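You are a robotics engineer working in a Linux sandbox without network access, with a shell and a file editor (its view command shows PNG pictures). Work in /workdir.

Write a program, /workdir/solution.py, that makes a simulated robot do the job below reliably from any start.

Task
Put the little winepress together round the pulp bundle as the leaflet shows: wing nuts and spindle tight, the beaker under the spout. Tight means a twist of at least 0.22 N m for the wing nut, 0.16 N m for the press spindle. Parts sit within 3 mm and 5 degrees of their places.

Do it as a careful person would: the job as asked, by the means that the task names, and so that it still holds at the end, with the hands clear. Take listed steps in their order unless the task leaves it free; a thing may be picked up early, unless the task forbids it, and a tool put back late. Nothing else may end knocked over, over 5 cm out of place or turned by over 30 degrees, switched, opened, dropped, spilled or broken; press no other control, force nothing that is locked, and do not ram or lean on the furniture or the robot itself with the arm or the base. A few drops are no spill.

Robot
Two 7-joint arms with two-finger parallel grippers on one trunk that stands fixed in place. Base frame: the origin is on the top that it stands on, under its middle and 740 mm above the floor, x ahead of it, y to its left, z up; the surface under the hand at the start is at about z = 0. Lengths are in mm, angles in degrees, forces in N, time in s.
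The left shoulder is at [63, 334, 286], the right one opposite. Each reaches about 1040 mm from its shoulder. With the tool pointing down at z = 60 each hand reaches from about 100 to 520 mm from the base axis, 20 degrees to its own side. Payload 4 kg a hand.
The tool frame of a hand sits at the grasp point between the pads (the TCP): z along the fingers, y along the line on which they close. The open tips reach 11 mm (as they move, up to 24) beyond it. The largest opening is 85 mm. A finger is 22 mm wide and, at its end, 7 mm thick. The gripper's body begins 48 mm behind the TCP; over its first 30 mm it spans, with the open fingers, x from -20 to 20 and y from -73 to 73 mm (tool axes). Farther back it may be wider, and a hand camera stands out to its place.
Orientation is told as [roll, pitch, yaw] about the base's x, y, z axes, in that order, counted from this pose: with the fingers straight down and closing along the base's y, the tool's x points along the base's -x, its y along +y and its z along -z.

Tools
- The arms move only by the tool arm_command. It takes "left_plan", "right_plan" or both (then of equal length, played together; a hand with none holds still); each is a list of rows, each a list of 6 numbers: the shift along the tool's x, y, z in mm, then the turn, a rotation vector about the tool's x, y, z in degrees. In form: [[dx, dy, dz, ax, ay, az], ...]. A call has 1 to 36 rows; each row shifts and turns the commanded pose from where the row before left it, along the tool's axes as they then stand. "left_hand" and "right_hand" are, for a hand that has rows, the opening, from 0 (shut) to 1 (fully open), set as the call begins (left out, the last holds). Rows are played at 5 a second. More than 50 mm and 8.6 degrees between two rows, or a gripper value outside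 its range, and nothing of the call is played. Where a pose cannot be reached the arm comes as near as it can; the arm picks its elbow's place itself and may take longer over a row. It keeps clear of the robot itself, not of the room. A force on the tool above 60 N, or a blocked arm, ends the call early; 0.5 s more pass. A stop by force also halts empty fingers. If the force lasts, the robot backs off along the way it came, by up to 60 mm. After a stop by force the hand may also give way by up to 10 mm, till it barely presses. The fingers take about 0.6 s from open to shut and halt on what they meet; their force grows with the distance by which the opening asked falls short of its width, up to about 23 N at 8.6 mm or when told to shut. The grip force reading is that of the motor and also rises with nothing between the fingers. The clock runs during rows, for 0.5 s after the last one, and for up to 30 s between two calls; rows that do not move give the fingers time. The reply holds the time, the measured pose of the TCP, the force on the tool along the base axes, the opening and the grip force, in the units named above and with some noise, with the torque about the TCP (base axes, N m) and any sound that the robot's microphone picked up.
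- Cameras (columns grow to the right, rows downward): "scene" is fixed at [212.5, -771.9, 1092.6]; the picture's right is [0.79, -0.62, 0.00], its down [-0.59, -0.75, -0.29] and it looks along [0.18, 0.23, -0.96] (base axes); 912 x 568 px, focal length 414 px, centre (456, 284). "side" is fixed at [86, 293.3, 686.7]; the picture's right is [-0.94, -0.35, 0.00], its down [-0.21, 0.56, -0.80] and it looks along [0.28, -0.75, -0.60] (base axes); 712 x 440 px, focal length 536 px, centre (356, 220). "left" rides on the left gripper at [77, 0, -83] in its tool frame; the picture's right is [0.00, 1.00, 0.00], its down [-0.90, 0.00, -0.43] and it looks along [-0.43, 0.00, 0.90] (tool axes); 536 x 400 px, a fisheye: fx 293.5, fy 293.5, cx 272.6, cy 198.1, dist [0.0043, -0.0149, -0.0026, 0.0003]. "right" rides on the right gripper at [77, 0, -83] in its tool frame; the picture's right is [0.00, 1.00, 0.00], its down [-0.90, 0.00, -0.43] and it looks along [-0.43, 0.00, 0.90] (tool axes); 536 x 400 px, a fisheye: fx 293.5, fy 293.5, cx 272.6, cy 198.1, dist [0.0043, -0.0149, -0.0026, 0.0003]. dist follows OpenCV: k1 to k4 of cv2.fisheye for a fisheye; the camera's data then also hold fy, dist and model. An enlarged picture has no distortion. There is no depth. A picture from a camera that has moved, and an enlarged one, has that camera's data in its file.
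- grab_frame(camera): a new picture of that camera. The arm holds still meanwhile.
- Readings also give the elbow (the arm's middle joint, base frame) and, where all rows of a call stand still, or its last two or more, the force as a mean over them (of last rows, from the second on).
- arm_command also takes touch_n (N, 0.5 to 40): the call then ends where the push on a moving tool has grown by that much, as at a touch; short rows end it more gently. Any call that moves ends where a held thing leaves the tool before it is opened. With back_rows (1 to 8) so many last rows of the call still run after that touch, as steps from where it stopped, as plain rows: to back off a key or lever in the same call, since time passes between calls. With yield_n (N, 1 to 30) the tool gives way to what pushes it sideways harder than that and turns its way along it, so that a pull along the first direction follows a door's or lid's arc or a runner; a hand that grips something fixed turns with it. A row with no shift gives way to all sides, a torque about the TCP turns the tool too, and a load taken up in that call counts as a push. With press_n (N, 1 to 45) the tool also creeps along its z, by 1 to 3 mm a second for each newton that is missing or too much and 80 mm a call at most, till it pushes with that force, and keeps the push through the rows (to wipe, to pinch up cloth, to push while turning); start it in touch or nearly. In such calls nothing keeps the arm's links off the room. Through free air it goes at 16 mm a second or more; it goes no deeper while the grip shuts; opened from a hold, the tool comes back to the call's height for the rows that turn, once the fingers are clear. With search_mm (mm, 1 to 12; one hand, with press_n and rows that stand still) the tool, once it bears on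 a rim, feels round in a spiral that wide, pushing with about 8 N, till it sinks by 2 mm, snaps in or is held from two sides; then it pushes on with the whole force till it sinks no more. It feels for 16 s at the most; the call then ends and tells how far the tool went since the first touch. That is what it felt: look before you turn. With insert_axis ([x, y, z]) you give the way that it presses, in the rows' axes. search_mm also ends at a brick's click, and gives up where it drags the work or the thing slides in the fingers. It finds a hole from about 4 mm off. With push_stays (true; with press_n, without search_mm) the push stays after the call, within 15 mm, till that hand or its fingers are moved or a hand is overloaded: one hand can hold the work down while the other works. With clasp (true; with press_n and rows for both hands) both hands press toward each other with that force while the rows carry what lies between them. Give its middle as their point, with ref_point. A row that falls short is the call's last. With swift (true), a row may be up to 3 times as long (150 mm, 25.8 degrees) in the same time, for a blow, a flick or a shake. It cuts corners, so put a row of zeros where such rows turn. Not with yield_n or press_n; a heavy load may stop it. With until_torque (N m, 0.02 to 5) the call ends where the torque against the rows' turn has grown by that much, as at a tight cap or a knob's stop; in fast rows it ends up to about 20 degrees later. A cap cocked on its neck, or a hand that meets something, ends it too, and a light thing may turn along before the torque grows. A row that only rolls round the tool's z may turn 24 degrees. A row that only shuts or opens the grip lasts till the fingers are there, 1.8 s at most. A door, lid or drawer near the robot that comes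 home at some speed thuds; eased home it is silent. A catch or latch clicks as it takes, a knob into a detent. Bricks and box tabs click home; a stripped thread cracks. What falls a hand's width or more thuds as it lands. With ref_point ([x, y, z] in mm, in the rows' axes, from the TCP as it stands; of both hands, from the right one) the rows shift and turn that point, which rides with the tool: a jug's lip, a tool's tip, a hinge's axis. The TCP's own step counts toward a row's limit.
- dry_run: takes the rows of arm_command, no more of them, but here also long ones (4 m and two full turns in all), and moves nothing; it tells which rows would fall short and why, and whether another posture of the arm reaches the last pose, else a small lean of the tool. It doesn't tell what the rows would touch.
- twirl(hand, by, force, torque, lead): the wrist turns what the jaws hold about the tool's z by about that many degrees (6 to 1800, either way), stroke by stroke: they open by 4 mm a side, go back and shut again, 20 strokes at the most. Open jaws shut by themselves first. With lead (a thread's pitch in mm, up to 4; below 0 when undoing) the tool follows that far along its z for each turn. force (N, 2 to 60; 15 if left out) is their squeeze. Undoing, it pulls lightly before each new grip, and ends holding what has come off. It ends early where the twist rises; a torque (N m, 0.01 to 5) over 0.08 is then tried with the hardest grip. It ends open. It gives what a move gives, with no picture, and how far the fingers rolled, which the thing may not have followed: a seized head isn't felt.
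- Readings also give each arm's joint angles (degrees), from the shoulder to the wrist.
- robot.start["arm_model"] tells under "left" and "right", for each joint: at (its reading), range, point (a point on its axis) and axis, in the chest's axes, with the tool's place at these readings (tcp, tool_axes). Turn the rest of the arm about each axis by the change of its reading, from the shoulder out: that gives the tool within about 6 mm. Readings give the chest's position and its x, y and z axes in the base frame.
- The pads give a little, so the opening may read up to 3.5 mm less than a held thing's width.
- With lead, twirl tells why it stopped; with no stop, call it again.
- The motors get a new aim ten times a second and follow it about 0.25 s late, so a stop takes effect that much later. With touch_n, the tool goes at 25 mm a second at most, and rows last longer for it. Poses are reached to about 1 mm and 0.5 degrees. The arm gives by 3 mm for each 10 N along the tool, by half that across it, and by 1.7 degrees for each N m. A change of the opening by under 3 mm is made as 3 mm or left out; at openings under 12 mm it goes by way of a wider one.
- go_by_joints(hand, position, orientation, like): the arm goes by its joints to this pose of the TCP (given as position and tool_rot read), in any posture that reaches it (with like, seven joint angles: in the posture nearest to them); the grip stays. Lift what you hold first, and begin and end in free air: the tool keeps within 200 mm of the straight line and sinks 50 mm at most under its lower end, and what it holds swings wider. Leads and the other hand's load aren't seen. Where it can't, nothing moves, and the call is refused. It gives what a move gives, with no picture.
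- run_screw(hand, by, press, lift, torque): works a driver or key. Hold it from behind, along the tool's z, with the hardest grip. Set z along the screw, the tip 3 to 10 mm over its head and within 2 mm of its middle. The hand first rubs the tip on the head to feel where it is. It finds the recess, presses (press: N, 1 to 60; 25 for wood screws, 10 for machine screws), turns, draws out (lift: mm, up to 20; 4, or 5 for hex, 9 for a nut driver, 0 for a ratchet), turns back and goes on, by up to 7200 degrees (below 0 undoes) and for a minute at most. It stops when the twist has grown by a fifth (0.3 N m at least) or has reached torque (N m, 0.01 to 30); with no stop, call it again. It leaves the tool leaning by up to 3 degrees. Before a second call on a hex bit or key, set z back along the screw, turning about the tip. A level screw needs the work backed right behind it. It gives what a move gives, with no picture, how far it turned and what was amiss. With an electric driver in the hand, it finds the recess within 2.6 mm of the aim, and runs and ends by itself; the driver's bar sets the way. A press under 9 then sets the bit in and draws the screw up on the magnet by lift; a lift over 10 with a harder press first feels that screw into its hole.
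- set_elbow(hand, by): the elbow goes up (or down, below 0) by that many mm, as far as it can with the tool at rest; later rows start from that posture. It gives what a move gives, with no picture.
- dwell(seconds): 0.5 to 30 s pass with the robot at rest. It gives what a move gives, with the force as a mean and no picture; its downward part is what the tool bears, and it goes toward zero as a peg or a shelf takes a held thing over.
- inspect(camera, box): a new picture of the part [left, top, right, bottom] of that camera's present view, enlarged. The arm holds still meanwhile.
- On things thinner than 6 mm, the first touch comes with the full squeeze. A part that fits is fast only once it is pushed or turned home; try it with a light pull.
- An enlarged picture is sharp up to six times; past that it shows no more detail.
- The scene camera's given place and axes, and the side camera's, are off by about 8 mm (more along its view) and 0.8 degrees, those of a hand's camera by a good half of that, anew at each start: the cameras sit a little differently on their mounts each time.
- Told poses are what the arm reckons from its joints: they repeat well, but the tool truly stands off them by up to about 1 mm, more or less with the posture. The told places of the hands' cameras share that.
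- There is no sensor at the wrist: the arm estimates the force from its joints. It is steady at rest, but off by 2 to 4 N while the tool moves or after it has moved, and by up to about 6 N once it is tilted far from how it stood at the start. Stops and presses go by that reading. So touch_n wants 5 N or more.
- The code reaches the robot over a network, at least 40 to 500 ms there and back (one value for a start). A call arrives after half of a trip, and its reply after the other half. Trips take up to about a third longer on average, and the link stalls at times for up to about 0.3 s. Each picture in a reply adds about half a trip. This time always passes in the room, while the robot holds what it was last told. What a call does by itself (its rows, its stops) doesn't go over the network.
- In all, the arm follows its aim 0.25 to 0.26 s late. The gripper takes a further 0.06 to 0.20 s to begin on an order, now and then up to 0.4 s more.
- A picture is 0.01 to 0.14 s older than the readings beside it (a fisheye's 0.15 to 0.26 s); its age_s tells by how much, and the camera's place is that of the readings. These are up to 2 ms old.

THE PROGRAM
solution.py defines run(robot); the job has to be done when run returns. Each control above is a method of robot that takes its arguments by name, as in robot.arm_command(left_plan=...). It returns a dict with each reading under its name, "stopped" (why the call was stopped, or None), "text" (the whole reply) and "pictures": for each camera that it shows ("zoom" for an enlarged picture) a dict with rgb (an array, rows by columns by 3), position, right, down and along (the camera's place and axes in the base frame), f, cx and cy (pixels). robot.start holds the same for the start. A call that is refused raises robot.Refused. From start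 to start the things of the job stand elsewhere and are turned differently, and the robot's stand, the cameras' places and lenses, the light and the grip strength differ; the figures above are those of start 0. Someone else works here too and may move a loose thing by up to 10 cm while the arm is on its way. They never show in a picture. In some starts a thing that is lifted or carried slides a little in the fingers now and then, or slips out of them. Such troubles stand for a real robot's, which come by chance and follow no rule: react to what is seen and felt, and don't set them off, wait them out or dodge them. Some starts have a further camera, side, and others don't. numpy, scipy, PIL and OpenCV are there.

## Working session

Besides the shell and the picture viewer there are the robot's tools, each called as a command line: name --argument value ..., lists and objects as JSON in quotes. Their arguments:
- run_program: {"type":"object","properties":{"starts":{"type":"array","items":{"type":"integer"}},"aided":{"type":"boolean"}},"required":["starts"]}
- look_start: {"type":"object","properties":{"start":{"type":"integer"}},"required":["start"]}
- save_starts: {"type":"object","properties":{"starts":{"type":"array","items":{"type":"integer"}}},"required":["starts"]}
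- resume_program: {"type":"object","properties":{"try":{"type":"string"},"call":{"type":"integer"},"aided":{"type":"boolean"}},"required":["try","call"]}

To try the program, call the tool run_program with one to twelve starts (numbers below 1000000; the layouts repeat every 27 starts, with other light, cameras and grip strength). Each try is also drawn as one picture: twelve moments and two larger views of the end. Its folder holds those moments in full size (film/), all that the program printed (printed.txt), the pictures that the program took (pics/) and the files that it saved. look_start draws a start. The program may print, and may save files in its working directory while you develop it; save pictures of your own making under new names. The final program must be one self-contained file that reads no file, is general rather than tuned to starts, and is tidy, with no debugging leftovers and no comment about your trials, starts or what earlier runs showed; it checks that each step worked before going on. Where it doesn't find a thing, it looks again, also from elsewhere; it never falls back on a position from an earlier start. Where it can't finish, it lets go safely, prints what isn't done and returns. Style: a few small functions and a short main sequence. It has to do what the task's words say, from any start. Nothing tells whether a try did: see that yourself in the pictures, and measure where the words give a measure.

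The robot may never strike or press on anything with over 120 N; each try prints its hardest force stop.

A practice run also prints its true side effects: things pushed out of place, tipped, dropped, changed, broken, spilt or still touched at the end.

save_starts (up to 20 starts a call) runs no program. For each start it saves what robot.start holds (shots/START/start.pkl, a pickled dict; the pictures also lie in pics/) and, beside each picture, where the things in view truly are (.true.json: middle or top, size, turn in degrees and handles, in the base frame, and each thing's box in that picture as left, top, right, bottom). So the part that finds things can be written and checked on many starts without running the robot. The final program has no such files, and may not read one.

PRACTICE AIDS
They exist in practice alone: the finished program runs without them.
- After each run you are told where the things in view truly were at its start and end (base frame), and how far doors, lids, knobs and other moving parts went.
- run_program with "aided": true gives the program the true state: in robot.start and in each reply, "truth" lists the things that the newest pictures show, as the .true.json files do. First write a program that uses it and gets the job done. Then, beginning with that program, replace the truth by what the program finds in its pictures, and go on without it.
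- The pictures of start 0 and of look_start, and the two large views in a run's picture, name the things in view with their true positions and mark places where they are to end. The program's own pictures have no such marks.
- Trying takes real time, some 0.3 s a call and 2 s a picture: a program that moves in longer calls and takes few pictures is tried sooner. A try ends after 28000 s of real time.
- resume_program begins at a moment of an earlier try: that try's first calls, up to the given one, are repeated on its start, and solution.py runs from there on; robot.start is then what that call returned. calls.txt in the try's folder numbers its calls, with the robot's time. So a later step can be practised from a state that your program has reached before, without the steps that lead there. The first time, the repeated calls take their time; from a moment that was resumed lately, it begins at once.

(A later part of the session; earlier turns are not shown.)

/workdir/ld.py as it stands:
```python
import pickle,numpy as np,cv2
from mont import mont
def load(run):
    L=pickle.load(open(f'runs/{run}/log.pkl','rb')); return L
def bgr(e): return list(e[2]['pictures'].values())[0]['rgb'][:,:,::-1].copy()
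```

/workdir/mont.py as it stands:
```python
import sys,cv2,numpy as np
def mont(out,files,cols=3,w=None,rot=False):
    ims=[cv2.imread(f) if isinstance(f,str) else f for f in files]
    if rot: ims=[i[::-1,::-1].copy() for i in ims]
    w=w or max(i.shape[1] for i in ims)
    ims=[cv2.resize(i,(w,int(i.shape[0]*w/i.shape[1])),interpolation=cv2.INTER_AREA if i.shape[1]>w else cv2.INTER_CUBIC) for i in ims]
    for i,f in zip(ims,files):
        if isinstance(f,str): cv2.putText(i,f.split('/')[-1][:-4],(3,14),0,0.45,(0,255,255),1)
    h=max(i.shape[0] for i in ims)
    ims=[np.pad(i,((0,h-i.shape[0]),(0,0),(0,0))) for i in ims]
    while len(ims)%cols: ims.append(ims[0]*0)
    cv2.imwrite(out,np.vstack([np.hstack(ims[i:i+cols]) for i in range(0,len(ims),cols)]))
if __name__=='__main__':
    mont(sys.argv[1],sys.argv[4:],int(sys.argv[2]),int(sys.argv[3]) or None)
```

View /workdir/my/a.png

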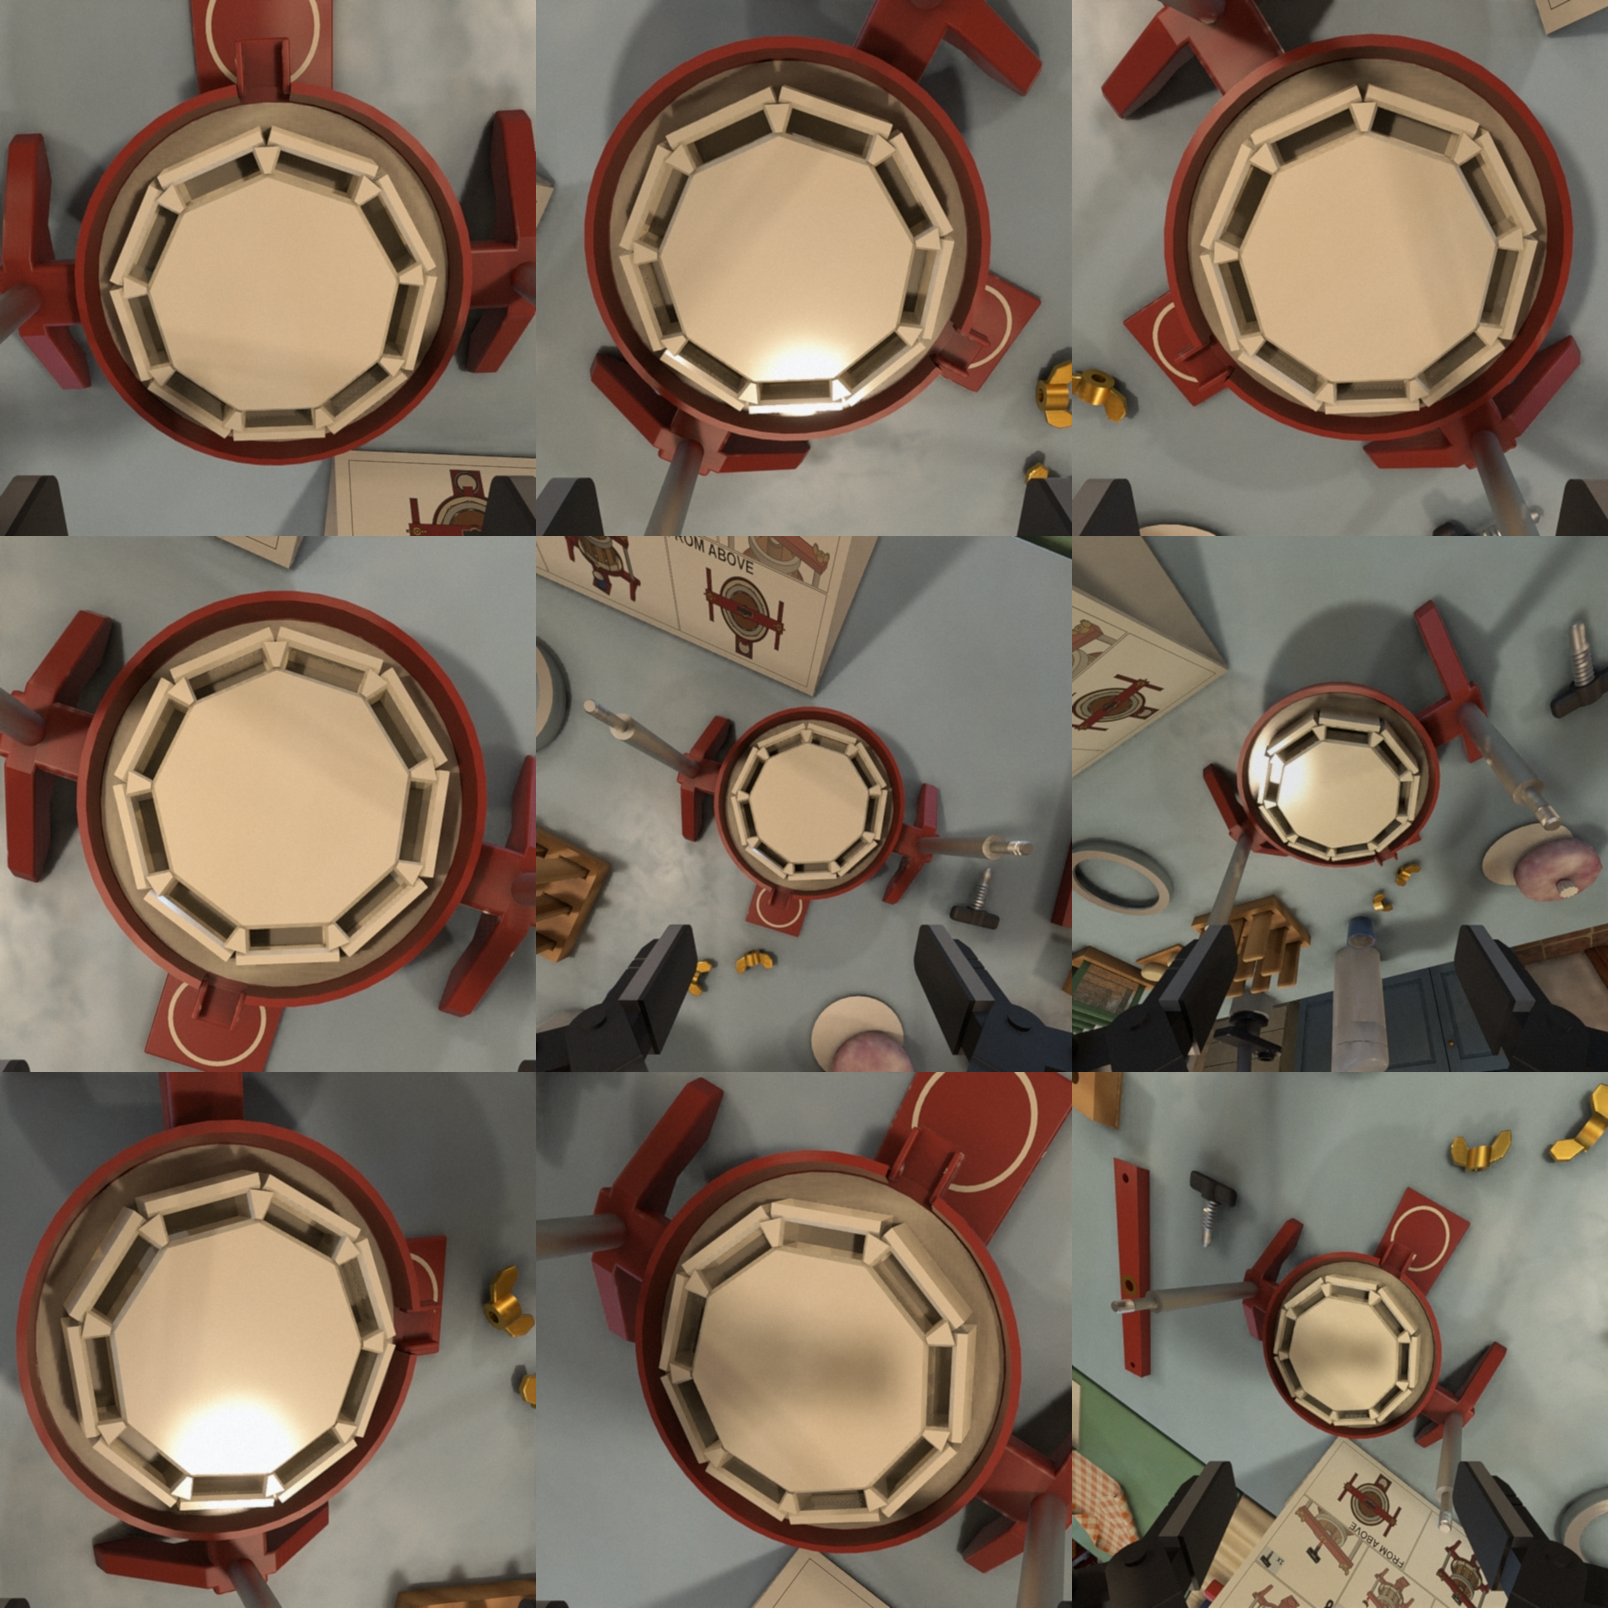

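View /workdir/my/b.png

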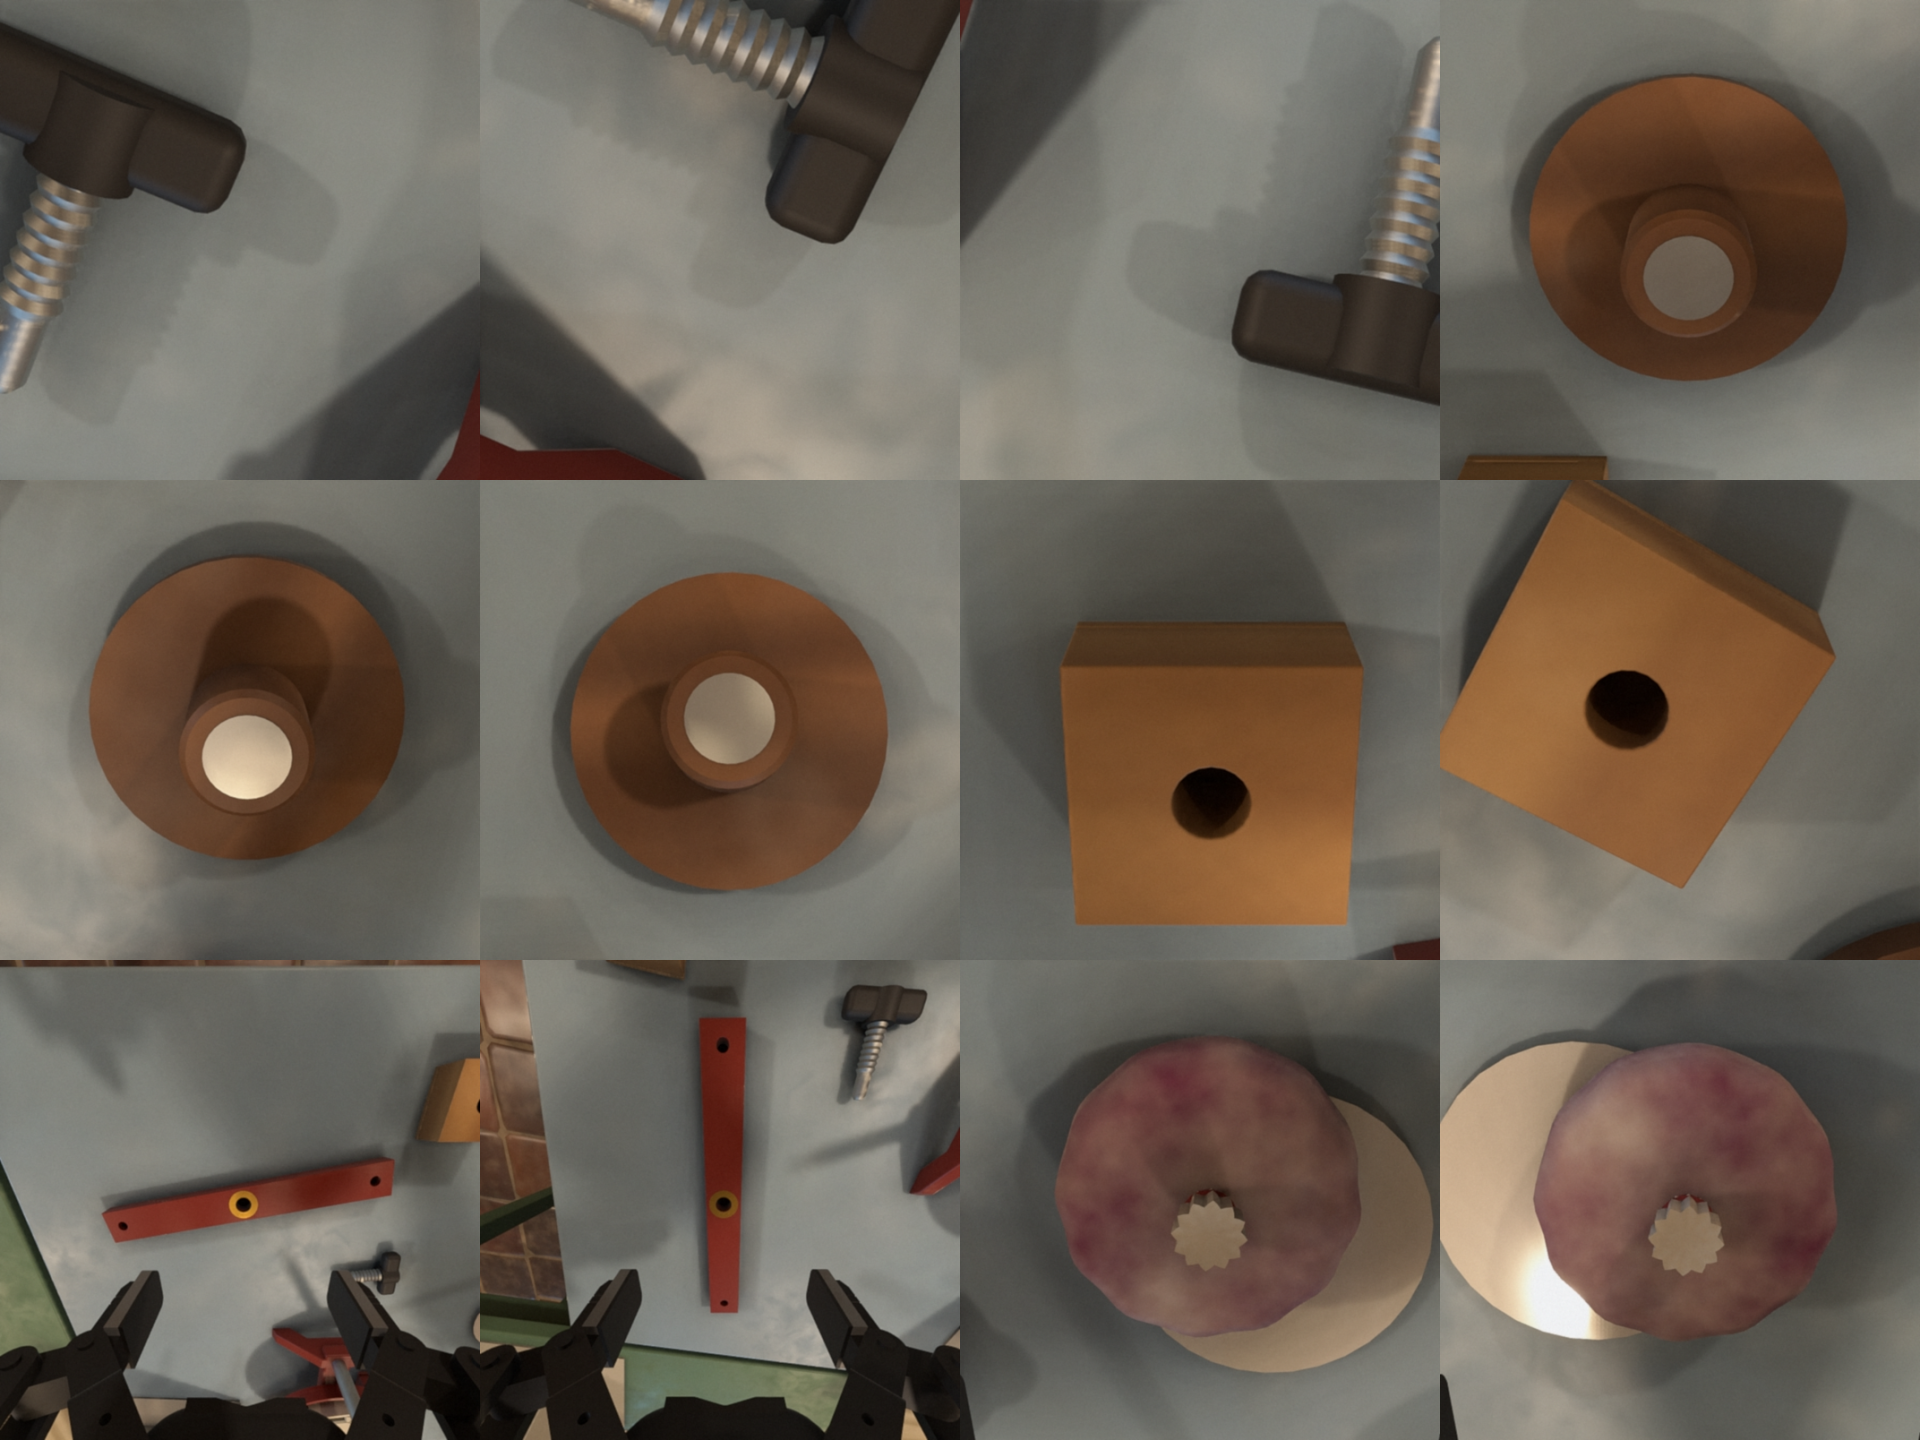

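View /workdir/my/c.png

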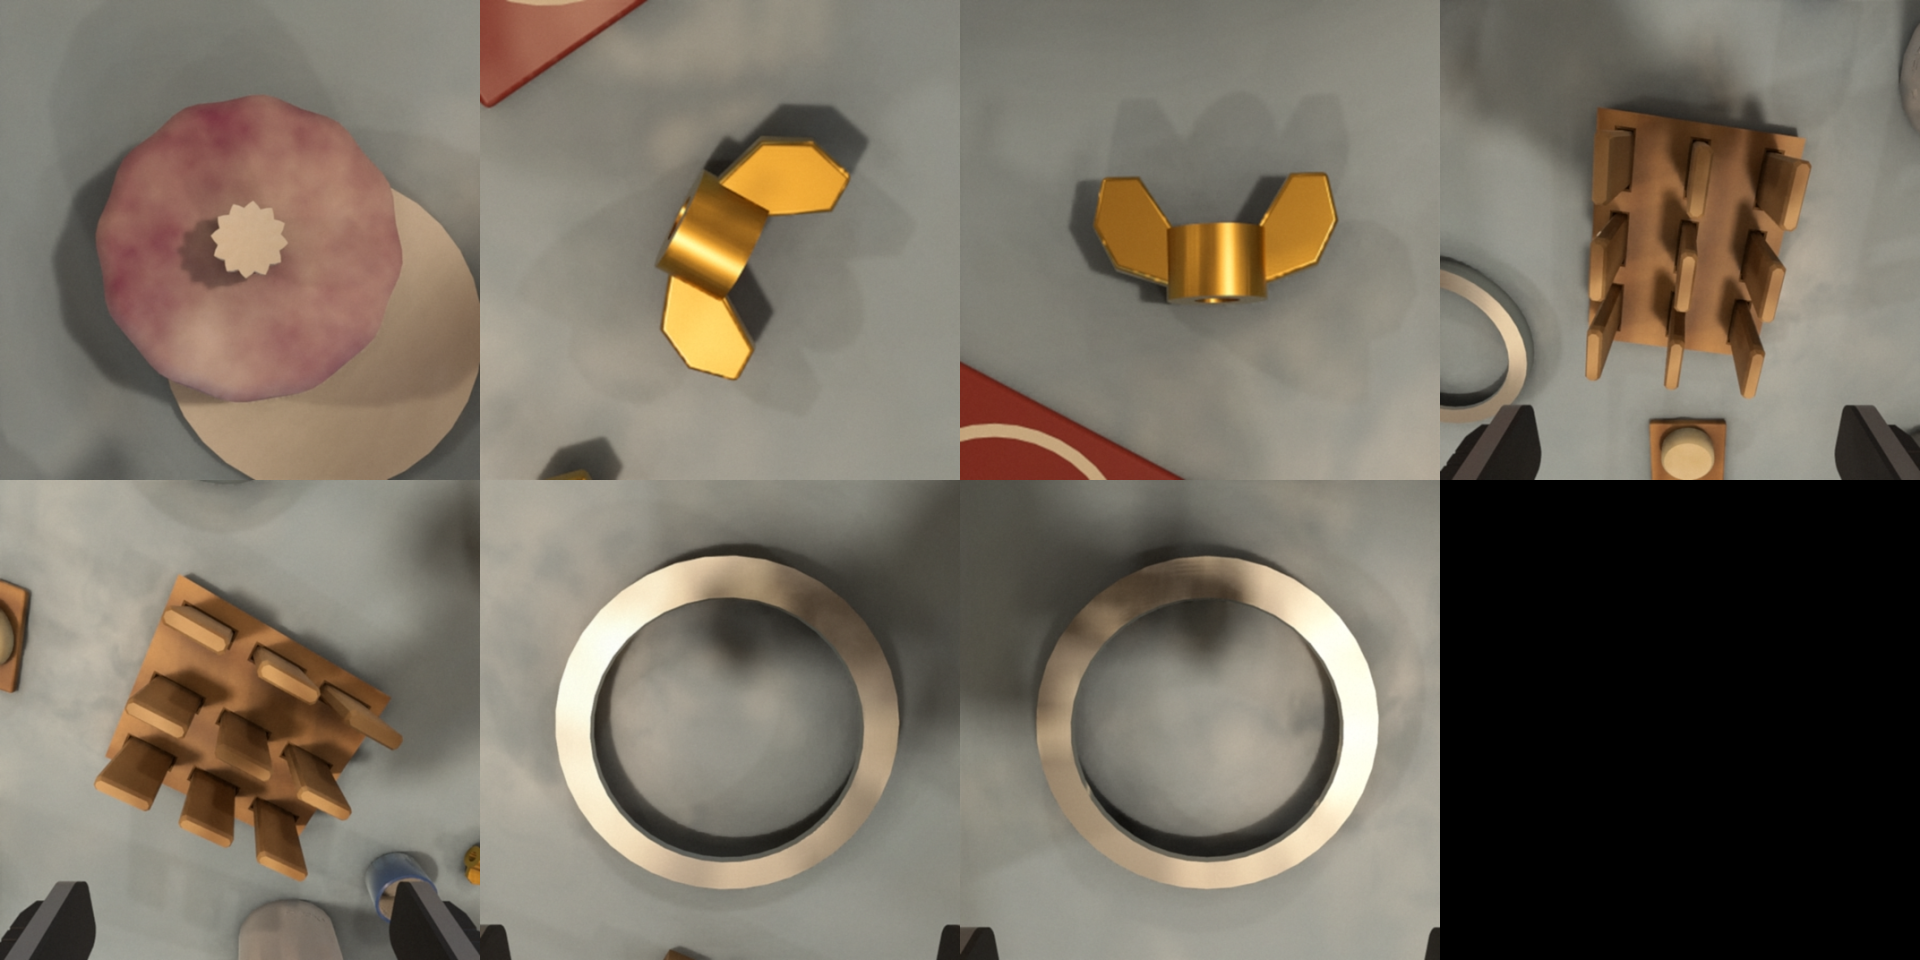

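```bash
cd /workdir; python3 -c "
import pickle,numpy as np
np.set_printoptions(precision=3,suppress=True,linewidth=200)
from scipy.spatial.transform import Rotation as Rot
for s in range(0,27,2):
    st=pickle.load(open(f'shots/{s}/start.pkl','rb'))
    c=st['pictures']['right']; m=st['arm_model']['right']
    R=np.array(st['chest axes']).T@np.array(m['tool_axes']).T
    print(s,R.T@(c['position']-st['right_position']),Rot.from_matrix(R.T@np.c_[c['right'],c['down'],c['along']]).as_euler('xyz',degrees=True),c['f'],c['fy'],c['cx'],c['cy'],c['dist'],c['rgb'].shape,st['right_tool_rot'],st['right_joint angles'],m['point'][0])
from ld import *
L=load('005_start0')
for e in L[:3]: print({k:v for k,v in e[2]['pictures']['zoom'].items() if k!='rgb'})
"
```

```text
0 [ 76.533   0.241 -83.669] [-25.56   -0.001  89.947] 293.5 293.5 272.6 198.1 [ 0.004 -0.015 -0.003  0.   ] (400, 536, 3) [0.0, 0.0, 0.0] [0.3, 7.0, 32.5, 91.2, -3.8, 83.0, -147.5] [60.0, -330.0, -128.3]
2 [ 76.633  -0.226 -83.453] [-25.525  -0.089  90.027] 293.5 293.5 272.6 198.1 [ 0.004 -0.015 -0.003  0.   ] (400, 536, 3) [-0.1, -0.1, 0.0] [10.1, 20.8, 52.8, 77.6, -16.4, 89.3, -139.0] [60.0, -330.0, -128.3]
4 [ 77.533   0.198 -83.562] [-25.474  -0.075  90.011] 293.5 293.5 272.6 198.1 [ 0.004 -0.015 -0.003  0.   ] (400, 536, 3) [0.0, 0.0, 0.0] [-14.8, 4.1, 21.0, 90.9, -1.5, 85.3, -144.2] [60.0, -330.0, -128.3]
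6 [ 76.567  -0.147 -83.431] [-25.42   -0.016  90.016] 293.5 293.5 272.6 198.1 [ 0.004 -0.015 -0.003  0.   ] (400, 536, 3) [0.0, 0.0, 0.0] [-18.5, 17.2, 23.1, 86.4, -6.8, 77.8, -137.9] [60.0, -330.0, -128.3]
8 [ 76.385  -0.545 -83.415] [-25.544   0.013  90.03 ] 293.5 293.5 272.6 198.1 [ 0.004 -0.015 -0.003  0.   ] (400, 536, 3) [0.0, 0.0, 0.1] [-6.8, 21.7, 32.4, 86.9, -11.9, 74.8, -139.4] [60.0, -330.0, -128.3]
10 [ 76.708   0.07  -83.692] [-25.436   0.032  89.963] 293.5 293.5 272.6 198.1 [ 0.004 -0.015 -0.003  0.   ] (400, 536, 3) [0.0, 0.0, 0.0] [-0.2, 6.5, 32.1, 85.7, -3.4, 88.9, -147.8] [60.0, -330.0, -128.3]
12 [ 76.067   0.022 -83.33 ] [-25.476   0.018  89.992] 293.5 293.5 272.6 198.1 [ 0.004 -0.015 -0.003  0.   ] (400, 536, 3) [0.0, 0.0, 0.0] [103.8, -40.8, 67.2, 101.0, 37.3, 95.9, 141.7] [60.0, -330.0, -128.3]
14 [ 76.008   0.111 -83.384] [-25.544  -0.065  89.955] 293.5 293.5 272.6 198.1 [ 0.004 -0.015 -0.003  0.   ] (400, 536, 3) [0.1, -0.1, -0.1] [19.9, 11.6, 52.6, 88.1, -9.3, 84.8, -147.1] [60.0, -330.0, -128.3]
16 [ 76.983   0.393 -83.508] [-25.457   0.021  90.004] 293.5 293.5 272.6 198.1 [ 0.004 -0.015 -0.003  0.   ] (400, 536, 3) [0.0, -0.1, 0.0] [1.1, 16.2, 38.2, 83.1, -10.0, 84.1, -143.0] [60.0, -330.0, -128.3]
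18 [ 76.816   0.375 -83.277] [-25.406   0.074  90.072] 293.5 293.5 272.6 198.1 [ 0.004 -0.015 -0.003  0.   ] (400, 536, 3) [-0.1, -0.1, 0.1] [-14.5, 20.1, 27.4, 83.6, -9.3, 78.4, -137.6] [60.0, -330.0, -128.3]
20 [ 76.65   -0.443 -83.446] [-25.483  -0.035  89.929] 293.5 293.5 272.6 198.1 [ 0.004 -0.015 -0.003  0.   ] (400, 536, 3) [0.0, 0.0, 0.0] [19.8, 12.9, 50.9, 90.5, -10.1, 81.3, -148.0] [60.0, -330.0, -128.3]
22 [ 77.012   0.203 -83.685] [-25.385  -0.109  90.046] 293.5 293.5 272.6 198.1 [ 0.004 -0.015 -0.003  0.   ] (400, 536, 3) [0.0, -0.1, -0.3] [14.4, 12.4, 47.8, 99.8, -9.7, 71.9, -144.5] [60.0, -330.0, -128.3]
24 [ 77.925   0.016 -83.277] [-25.442   0.063  89.982] 293.5 293.5 272.6 198.1 [ 0.004 -0.015 -0.003  0.   ] (400, 536, 3) [0.0, 0.0, 0.0] [-0.3, 8.5, 30.7, 95.4, -4.5, 77.3, -148.3] [60.0, -330.0, -128.3]
26 [ 76.467  -0.164 -83.631] [-25.515   0.081  90.01 ] 293.5 293.5 272.6 198.1 [ 0.004 -0.015 -0.003  0.   ] (400, 536, 3) [0.1, 0.0, 0.1] [111.7, -30.8, 66.0, 98.6, 27.9, 94.3, 133.3] [60.0, -330.0, -128.3]
{'position': array([ 348.1, -509. ,  333.5]), 'right': array([-0.001,  1.   ,  0.   ]), 'down': array([0.902, 0.001, 0.431]), 'along': array([ 0.431,  0.001, -0.902]), 'f': 592.2, 'cx': 269.3, 'cy': 377.2, 'age_s': 0.246}
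{'position': array([ 386.3, -574.7,  413.8]), 'right': array([-0.867,  0.499, -0.004]), 'down': array([0.45 , 0.784, 0.427]), 'along': array([ 0.216,  0.368, -0.904]), 'f': 796.1, 'cx': 269.7, 'cy': 465.7, 'age_s': 0.237}
{'position': array([ 386.3, -574.7,  413.7]), 'right': array([-0.867,  0.499, -0.004]), 'down': array([0.45 , 0.784, 0.427]), 'along': array([ 0.216,  0.368, -0.904]), 'f': 382.3, 'cx': 269.1, 'cy': 376.5, 'age_s': 0.246}
```

```bash
cd /workdir; cat > geo.py <<'EOF'
"""dev: parametric edge fit for measuring the parts"""
import numpy as np, cv2
from scipy.spatial.transform import Rotation as Rot
from scipy.optimize import least_squares
from ld import *
np.set_printoptions(precision=2,suppress=True,linewidth=200)
class V:
    def __init__(s,e):
        p=list(e[2]['pictures'].values())[0]; s.p=p; s.rgb=p['rgb']
        R=np.c_[p['right'],p['down'],p['along']]; s.R=Rot.from_matrix(R).as_matrix(); s.t=p['position']
        l=np.log(cv2.GaussianBlur(s.rgb.astype(np.float32),(0,0),0.8)+15)
        s.F=np.dstack([l.mean(2),2*(l[...,0]-l[...,1]),2*(l[...,1]-l[...,2])])
    def pose(s,D): return s.R@Rot.from_rotvec(D[3:],degrees=True).as_matrix(), s.t+s.R@D[:3]
    def proj(s,P,D):
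        R,t=s.pose(D); c=(P-t)@R
        return c[:,:2]/c[:,2:]*s.p['f']+[s.p['cx'],s.p['cy']]
    def ray(s,u,D):
        R,t=s.pose(D); d=R@np.array([(u[0]-s.p['cx'])/s.p['f'],(u[1]-s.p['cy'])/s.p['f'],1]); return t,d/np.linalg.norm(d)
def tri(vs,us,D):
    A=np.zeros((3,3));b=np.zeros(3);rs=[v.ray(u,D) for v,u in zip(vs,us)]
    for t,d in rs: M=np.eye(3)-np.outer(d,d);A+=M;b+=M@t
    X=np.linalg.solve(A,b); return X,[round(float(np.linalg.norm(np.cross(X-t,d))),2) for t,d in rs]
def circ(c,r,n=60,a0=0,a1=360):
    a=np.radians(np.linspace(a0,a1,n,endpoint=False)); 
    return np.c_[c[0]+r*np.cos(a),c[1]+r*np.sin(a),np.full(n,c[2])],np.c_[-np.sin(a),np.cos(a),0*a]
def seg(a,b,n=8,m=0.1):
    a=np.array(a,float);b=np.array(b,float);t=np.linspace(m,1-m,n)[:,None]
    return a+(b-a)*t,np.tile((b-a)/np.linalg.norm(b-a),(n,1))
def rz(a): return Rot.from_euler('z',a,degrees=True).as_matrix()
def cat(L): return np.vstack([l[0] for l in L]),np.vstack([l[1] for l in L])
def xf(E,R,t=0): return E[0]@R.T+t,E[1]@R.T
def search(v,P,T,D,L):
    u=v.proj(P,D); t=v.proj(P+0.1*T,D)-u; t/=np.linalg.norm(t,axis=1)[:,None]; n=np.c_[t[:,1],-t[:,0]]
    s=np.arange(-L-1,L+1.01,0.5); pr=0
    for k in (-2,-1,0,1,2):
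        q=(u[:,None]+s[None,:,None]*n[:,None]+k*t[:,None]).astype(np.float32)
        pr=pr+cv2.remap(v.F,q[...,0],q[...,1],cv2.INTER_LINEAR,borderMode=cv2.BORDER_REPLICATE)/5
    g=np.linalg.norm(pr[:,2:]-pr[:,:-2],axis=2); s=s[1:-1]
    pk=(g[:,1:-1]>g[:,2:])&(g[:,1:-1]>=g[:,:-2])
    i=np.argmax(np.sqrt(g[:,1:-1])*pk*np.exp(-0.5*(s[1:-1]/L)**2*2),1)+1; r=np.arange(len(u))
    a,b,c=g[r,i-1],g[r,i],g[r,i+1]; d=s[i]+0.5*np.clip(0.5*(a-c)/(a-2*b+c-1e-9),-1,1)
    H,W=v.F.shape[:2]
    ok=pk.any(1)&(b>0.012)&(u[:,0]>4)&(u[:,0]<W-5)&(u[:,1]>4)&(u[:,1]<H-5)
    return u+d[:,None]*n,n,ok
def fit(model,p,free,vs,Ls=(6,4,3,2,2),out=None,cols=3):
    p=dict(p)
    def D(q): return np.array([q['D%d'%i] for i in range(6)])
    def Dv(q,i): return D(q)+np.array([q.get('v%d_%d'%(i,k),0) for k in range(6)])
    for L in Ls:
        M=[search(v,*model(p,v),Dv(p,i),L) for i,v in enumerate(vs)]
        def res(x):
            q={**p,**dict(zip(free,x))}
            r=[((v.proj(model(q,v)[0],Dv(q,i))-m[0])*m[1]).sum(1)[m[2]] for i,(v,m) in enumerate(zip(vs,M))]
            return np.concatenate(r+[np.array([q[k]*(3 if int(k[-1])<3 else 10) for k in free if k[0]=='v' and '_' in k])])
        s=least_squares(res,[p[k] for k in free],loss='cauchy',f_scale=max(0.5,L/4),max_nfev=12); p.update(zip(free,s.x))
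    r=s.fun; print('n',len(r),'inl',np.mean(abs(r)<1).round(2),'med',np.median(abs(r)).round(2))
    print({k:round(float(p[k]),2) for k in free})
    if out:
        ims=[]
        for i,v in enumerate(vs):
            im=cv2.resize(v.rgb[:,:,::-1],None,fx=1.5,fy=1.5,interpolation=cv2.INTER_CUBIC)
            for u in (v.proj(model(p,v)[0],Dv(p,i))+.5)*1.5-.5: cv2.circle(im,(int(u[0]*16),int(u[1]*16)),14,(0,255,0),-1,cv2.LINE_AA,4)
            ims.append(im)
        mont(out,ims[:cols*2] if len(ims)>cols*2 else ims,cols)
    return p
EOF
cat > g1.py <<'EOF'
from geo import *
import pickle
L=load('005_start0'); vs=[V(e) for e in L if e[0]=='base']
p={'D%d'%i:0. for i in range(6)}
# bed centres by colour
us=[]
for v in vs:
    u0=v.proj(np.array([[425,-509,85.]]),np.zeros(6))[0]
    red=(v.F[...,1]>0.9).astype(np.uint8)
    n,lab=cv2.connectedComponents(1-red); m=(lab==lab[int(u0[1]),int(u0[0])]); 
    us.append(np.array(np.nonzero(m)).mean(1)[::-1]); print(us[-1],u0,m.sum())
def res(x): return np.concatenate([v.proj(x[None,:3],np.r_[x[3:]])[0]-u for v,u in zip(vs,us)]+[x[3:6]*0.5,x[6:]*5])
s=least_squares(res,[425,-509,85,0,0,0,0,0,0]); print(s.x)
p.update({'D%d'%i:s.x[3+i] for i in range(6)}); p.update(x=s.x[0],y=s.x[1],yaw=-87,zr=s.x[2],r1=83,r2=87)
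def m1(p,v): return xf(cat([circ([0,0,p['zr']],p['r2'],90),circ([0,0,p['zr']],p['r1'],90)]),rz(p['yaw']),[p['x'],p['y'],0])
p=fit(m1,p,['x','y','zr','r1','r2']+['D%d'%i for i in range(6)],vs,(10,8,5,3,2),'my/a.png',2)
pickle.dump(p,open('my/p1.pkl','wb'))
EOF
python3 g1.py
```

```text
[275.25 268.15] [268.99 290.14] 97322
[264.66 261.92] [270.66 293.63] 120484
[252.96 241.44] [270.91 292.34] 103193
[272.26 229.32] [273.27 296.98] 122417
[265.74 268.16] [270.61 293.75] 240972
[296.07 262.9 ] [269.42 295.35] 111512
[279.39 267.64] [270.59 296.09] 106476
[260.38 276.55] [272.64 294.81] 255437
[211.69 261.33] [269.82 294.07] 110663
[298.21 278.66] [271.25 295.3 ] 100634
[ 431.25 -507.14   62.83    5.87   -3.03    4.78   -1.93   -0.99   -0.46]
n 1197 inl 0.56 med 0.87
{'x': 431.78, 'y': -506.74, 'zr': 66.04, 'r1': 81.65, 'r2': 86.03, 'D0': -0.31, 'D1': 4.3, 'D2': 6.49, 'D3': -0.75, 'D4': 0.04, 'D5': -0.24}
```

```bash
cd /workdir; cat > g1.py <<'EOF'
from geo import *
import pickle
L=load('005_start0'); vs=[V(e) for e in L if e[0]=='base']
p={'D%d'%i:0. for i in range(6)}
pick={0:[(267,177),(151,293)],3:[(781-536,133),(660-536,258)],6:[(1365-1072,133),(1241-1072,262)],8:[(277,669-536),(153,792-536)],12:[(259,1219-1072),(110,1335-1072)],14:[(778-536,1244-1072),(698-536,1368-1072)]}
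def bed(a,z,k): 
    R=a/np.cos(np.radians(20)); t=np.radians(-90+40*k); return np.array([R*np.cos(t),R*np.sin(t),z])
x=np.r_[428,-508,-87,51.5,75,np.zeros(6)]
def pts(x): return np.array([bed(x[3],x[4],k) for k in range(9)])@rz(x[2]).T+[x[0],x[1],0]
def res(x):
    r=[]
    for i,us in pick.items():
        U=V(L[i]).proj(pts(x),x[5:]) if 0 else VV[i].proj(pts(x),x[5:])
        for u in us: k=np.argmin(np.linalg.norm(U-u,axis=1)); r+=list(U[k]-u)
    return np.r_[r,x[5:8]*0.1,x[8:]*1]
VV={i:V(L[i]) for i in pick}
s=least_squares(res,x); print(s.x,s.fun); x=s.x
p.update({'D%d'%i:x[5+i] for i in range(6)}); p.update(x=x[0],y=x[1],yaw=x[2],a1=x[3],z1=x[4],zr=x[4]-8,r1=82,r2=86)
def m0(p,v): return xf(cat([seg(bed(p['a1'],p['z1'],k),bed(p['a1'],p['z1'],k+1),10) for k in range(9)]),rz(p['yaw']),[p['x'],p['y'],0])
Ds=['D%d'%i for i in range(6)]
p=fit(m0,p,['x','y','yaw','a1','z1']+Ds,vs,(3,3,2,2),'my/a.png',3)
pickle.dump(p,open('my/p1.pkl','wb'))
EOF
python3 g1.py
```

```text
[ 436.01 -508.81  -86.53   53.6    74.57   -2.83  -11.91    1.79   -2.5    -0.02    0.18] [ 0.66 -1.77 -1.69 -0.2  -0.3   1.75  1.42  1.66 -0.46  1.52 -0.71 -2.07  0.81 -0.33  1.64 -1.32 -2.11 -1.67  0.81 -0.92  1.69 -0.01 -1.93  3.69 -0.28 -1.19  0.18 -2.5  -0.02  0.18]
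n 724 inl 0.67 med 0.63
{'x': 436.18, 'y': -508.86, 'yaw': -89.08, 'a1': 54.06, 'z1': 78.48, 'D0': -2.84, 'D1': -5.95, 'D2': -3.88, 'D3': -1.67, 'D4': -0.19, 'D5': 1.75}
```

View /workdir/my/a.png

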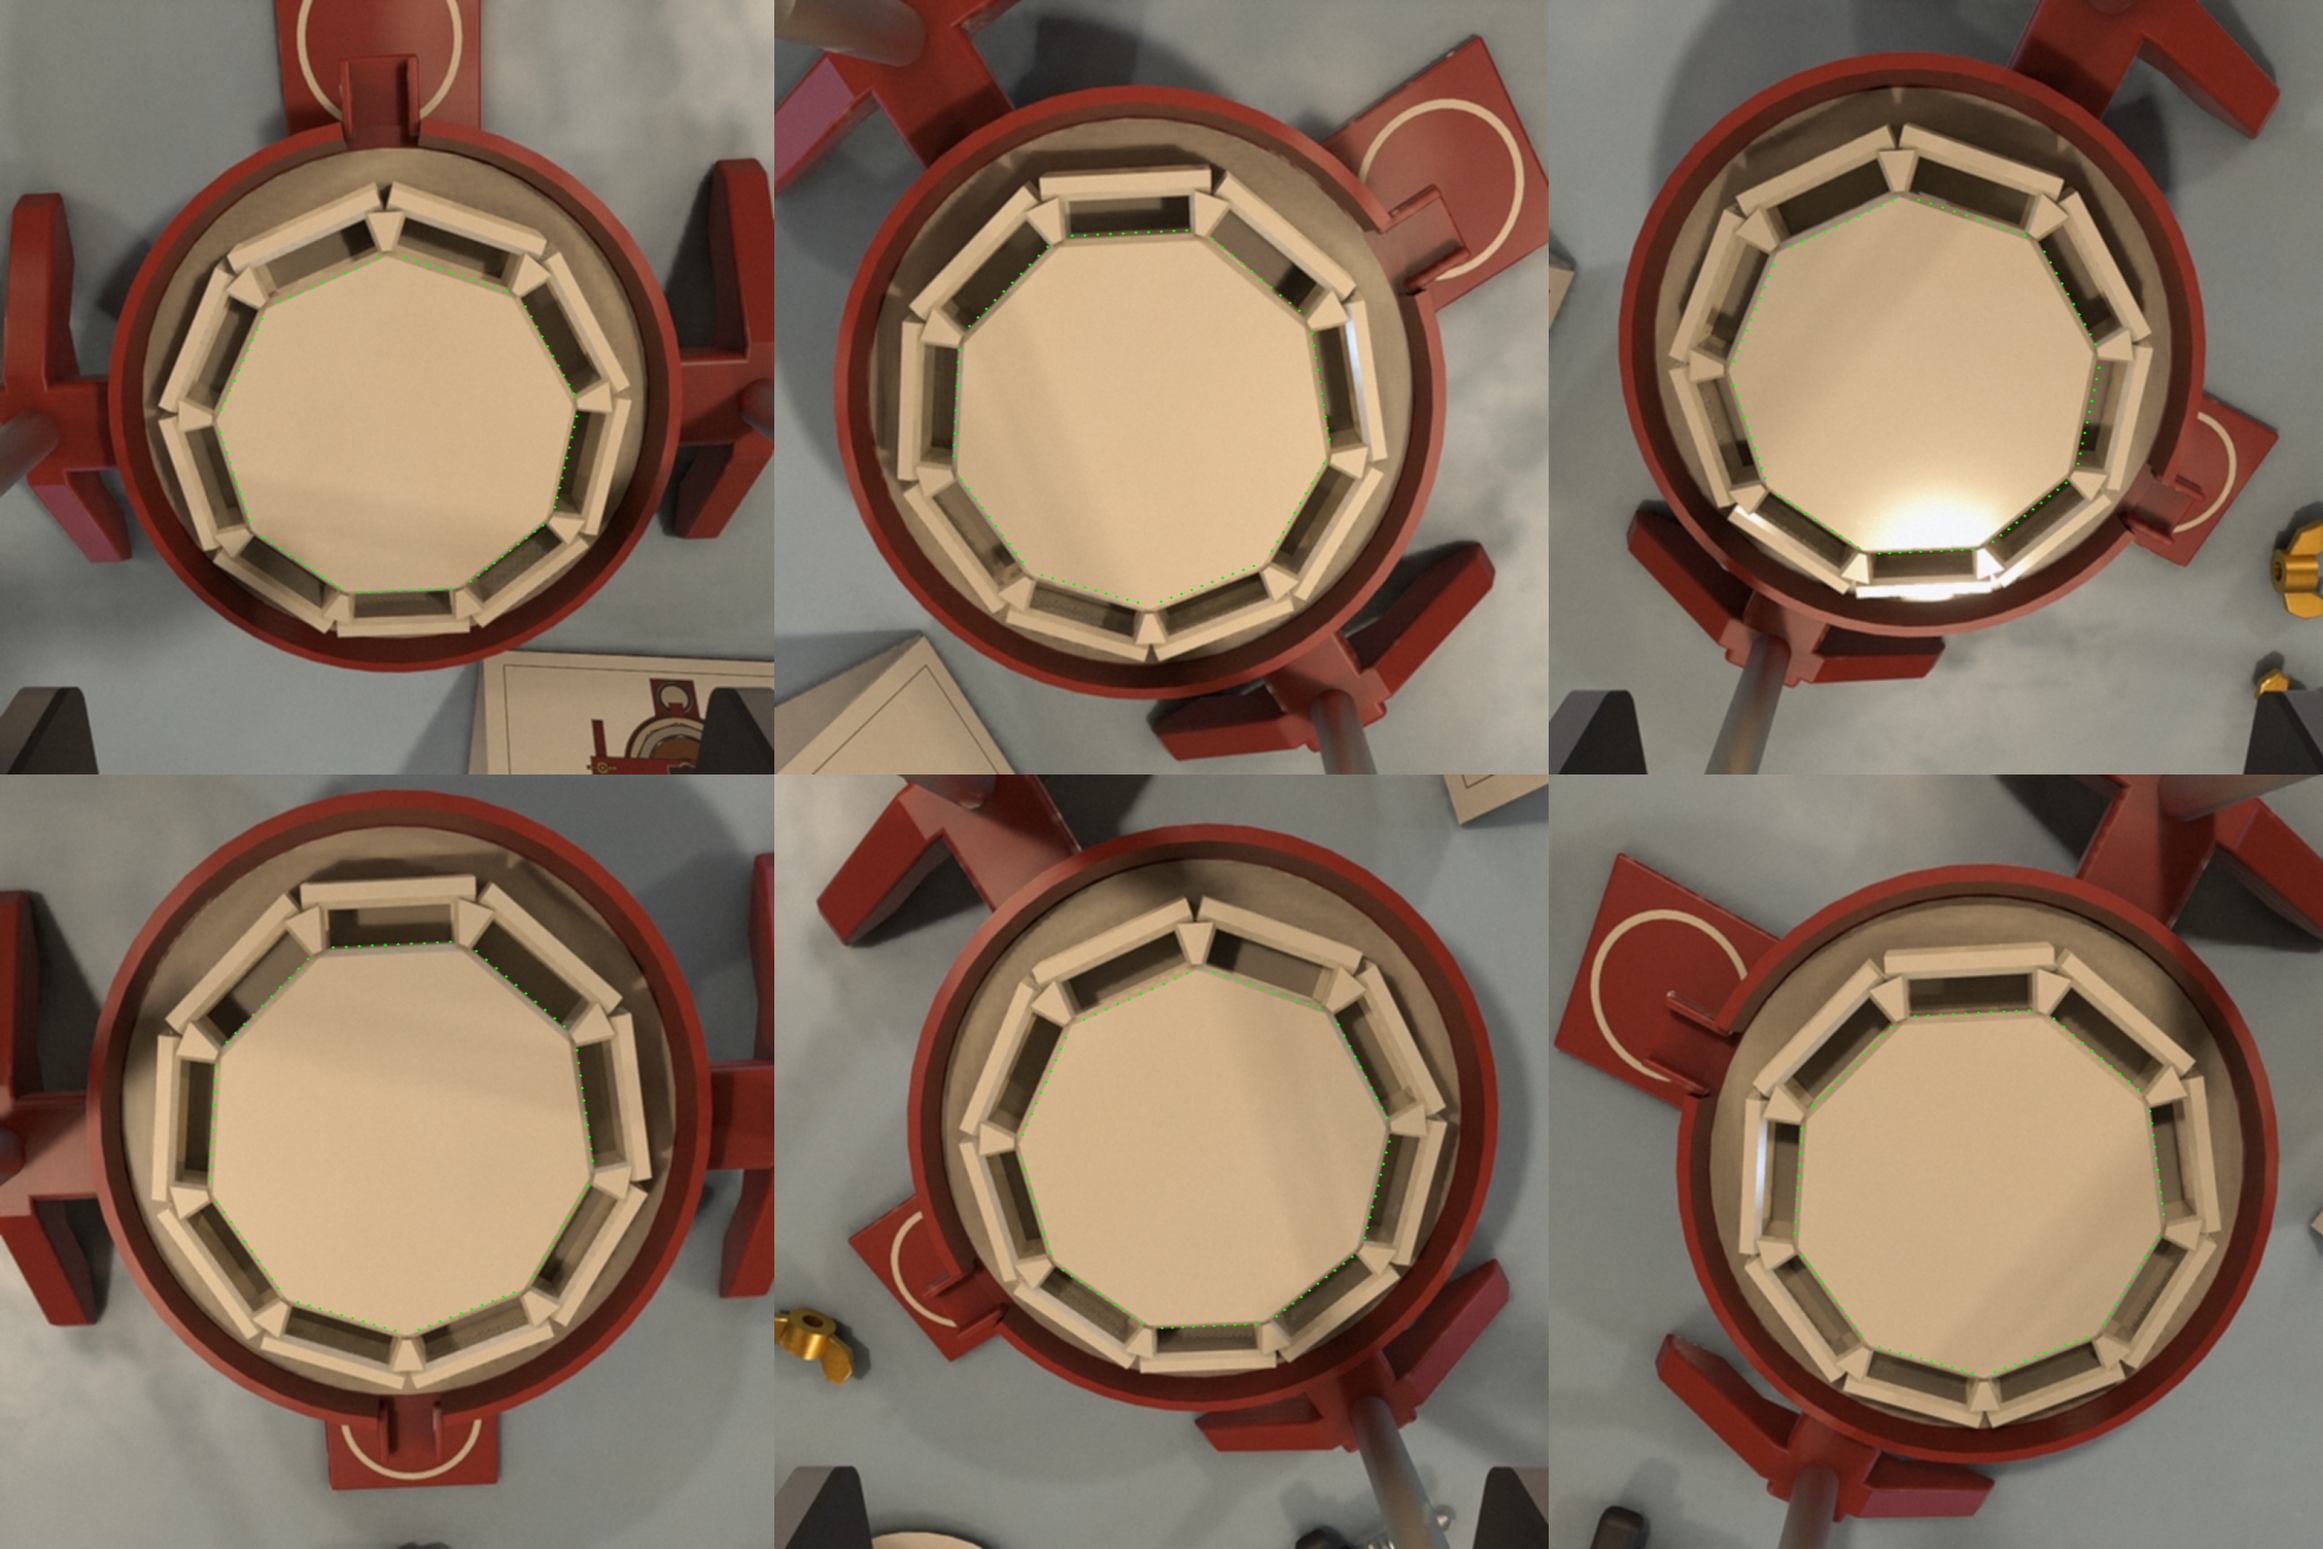

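```bash
cd /workdir; cat > g2.py <<'EOF'
from geo import *
import pickle
L=load('005_start0'); vs=[V(e) for e in L if e[0]=='base']
# rim outer boundary by colour along rays
p={'D%d'%i:0. for i in range(6)}; Ds=list(p)
obs=[]
for v in vs:
    u0=v.proj(np.array([[435,-509,70.]]),np.zeros(6))[0]; pts=[]
    for a in np.radians(np.arange(0,360,4)):
        s=np.arange(120,260,0.25); q=(u0+s[:,None]*[np.cos(a),np.sin(a)]).astype(np.float32)
        c=cv2.remap(v.F[...,1].copy(),q[None,:,0],q[None,:,1],cv2.INTER_LINEAR)[0]
        red=c>0.8
        if not red.any(): continue
        i=np.argmax(red); j=i+np.argmin(red[i:])
        if 20<j-i<130 and j+20<len(s) and c[j+16]<0.3: 
            mid=(c[j-14]+c[j+16])/2; k=j-14+np.argmax(c[j-14:]<mid); pts.append(q[k])
    obs.append(np.array(pts))
def res(x):
    r=[]
    for v,o in zip(vs,obs):
        R,t=v.pose(x[4:10]); d=np.c_[(o-[v.p['cx'],v.p['cy']])/v.p['f'],np.ones(len(o))]@R.T
        X=t+d*((x[2]-t[2])/d[:,2:]); r.append(np.linalg.norm(X[:,:2]-x[:2],axis=1)-x[3])
    return np.concatenate(r+[x[4:7]*0.05,x[7:]*0.3])
s=least_squares(res,[435,-509,68,86,0,0,0,0,0,0],loss='cauchy',f_scale=0.5); print(s.x,np.median(abs(s.fun)),len(s.fun)); x=s.x
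p.update({'D%d'%i:x[4+i] for i in range(6)}); p.update(x=x[0],y=x[1],zr=x[2],r2=x[3],yaw=-87)
pickle.dump(p,open('my/p1.pkl','wb'))
D=x[4:]
def loc(X): return (X-[p['x'],p['y'],0])@rz(p['yaw'])
def T(name,*a):
    X,e=tri([V(L[i]) for i in a[::2]],a[1::2],D); l=loc(X); print(name,l,'r',round(float(np.hypot(*l[:2])),2),'ang',round(float(np.degrees(np.arctan2(l[1],l[0]))),1),e)
T('bed vertex spout',0,(267,177),14,(866-536,1268-1072),8,(232,927-536))
T('post top -x',9,(590-536,707-536),15,(1445-1072,1528-1072))
T('post top +x',9,(1028-536,848-536),15,(1116-1072,1306-1072),11,(1553-1072,824-536))
T('post shoulder +x',9,(990-536,848-536),11,(1529-1072,795-536))
T('ring centre',9,(779-536,906-536),15,(1421-1072,1238-1072))
T('plate corner',9,(746-536,923-536),15,(1470-1072,1222-1072))
T('plate corner',9,(799-536,936-536),15,(1408-1072,1188-1072))
T('spindle tip',9,(988-536,868-536),15,(1206-1072,1247-1072),11,(1579-1072,623-536))
EOF
python3 g2.py
```

```text
[ 436.45 -508.45   70.78   91.84   -0.66    2.05   -1.73   -0.09   -0.08   -0.32] 0.11633759673617305 569
bed vertex spout [ -2.41 -57.55  88.09] r 57.6 ang -92.4 [2.32, 0.6, 1.84]
post top -x [-124.89   -0.52  202.9 ] r 124.89 ang -179.8 [0.35, 0.35]
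post top +x [125.54  -0.22 201.7 ] r 125.54 ang -0.1 [0.36, 0.36, 0.13]
post shoulder +x [124.15  -2.01 172.44] r 124.17 ang -0.9 [1.46, 1.46]
ring centre [  -0.21 -118.05    0.64] r 118.05 ang -90.1 [0.35, 0.35]
plate corner [ -32.46 -148.03    8.26] r 151.55 ang -102.4 [0.94, 0.94]
plate corner [  34.52 -147.57   -3.49] r 151.55 ang -76.8 [0.72, 0.72]
spindle tip [220.68   1.37  13.32] r 220.69 ang 0.4 [1.0, 1.36, 2.33]
```

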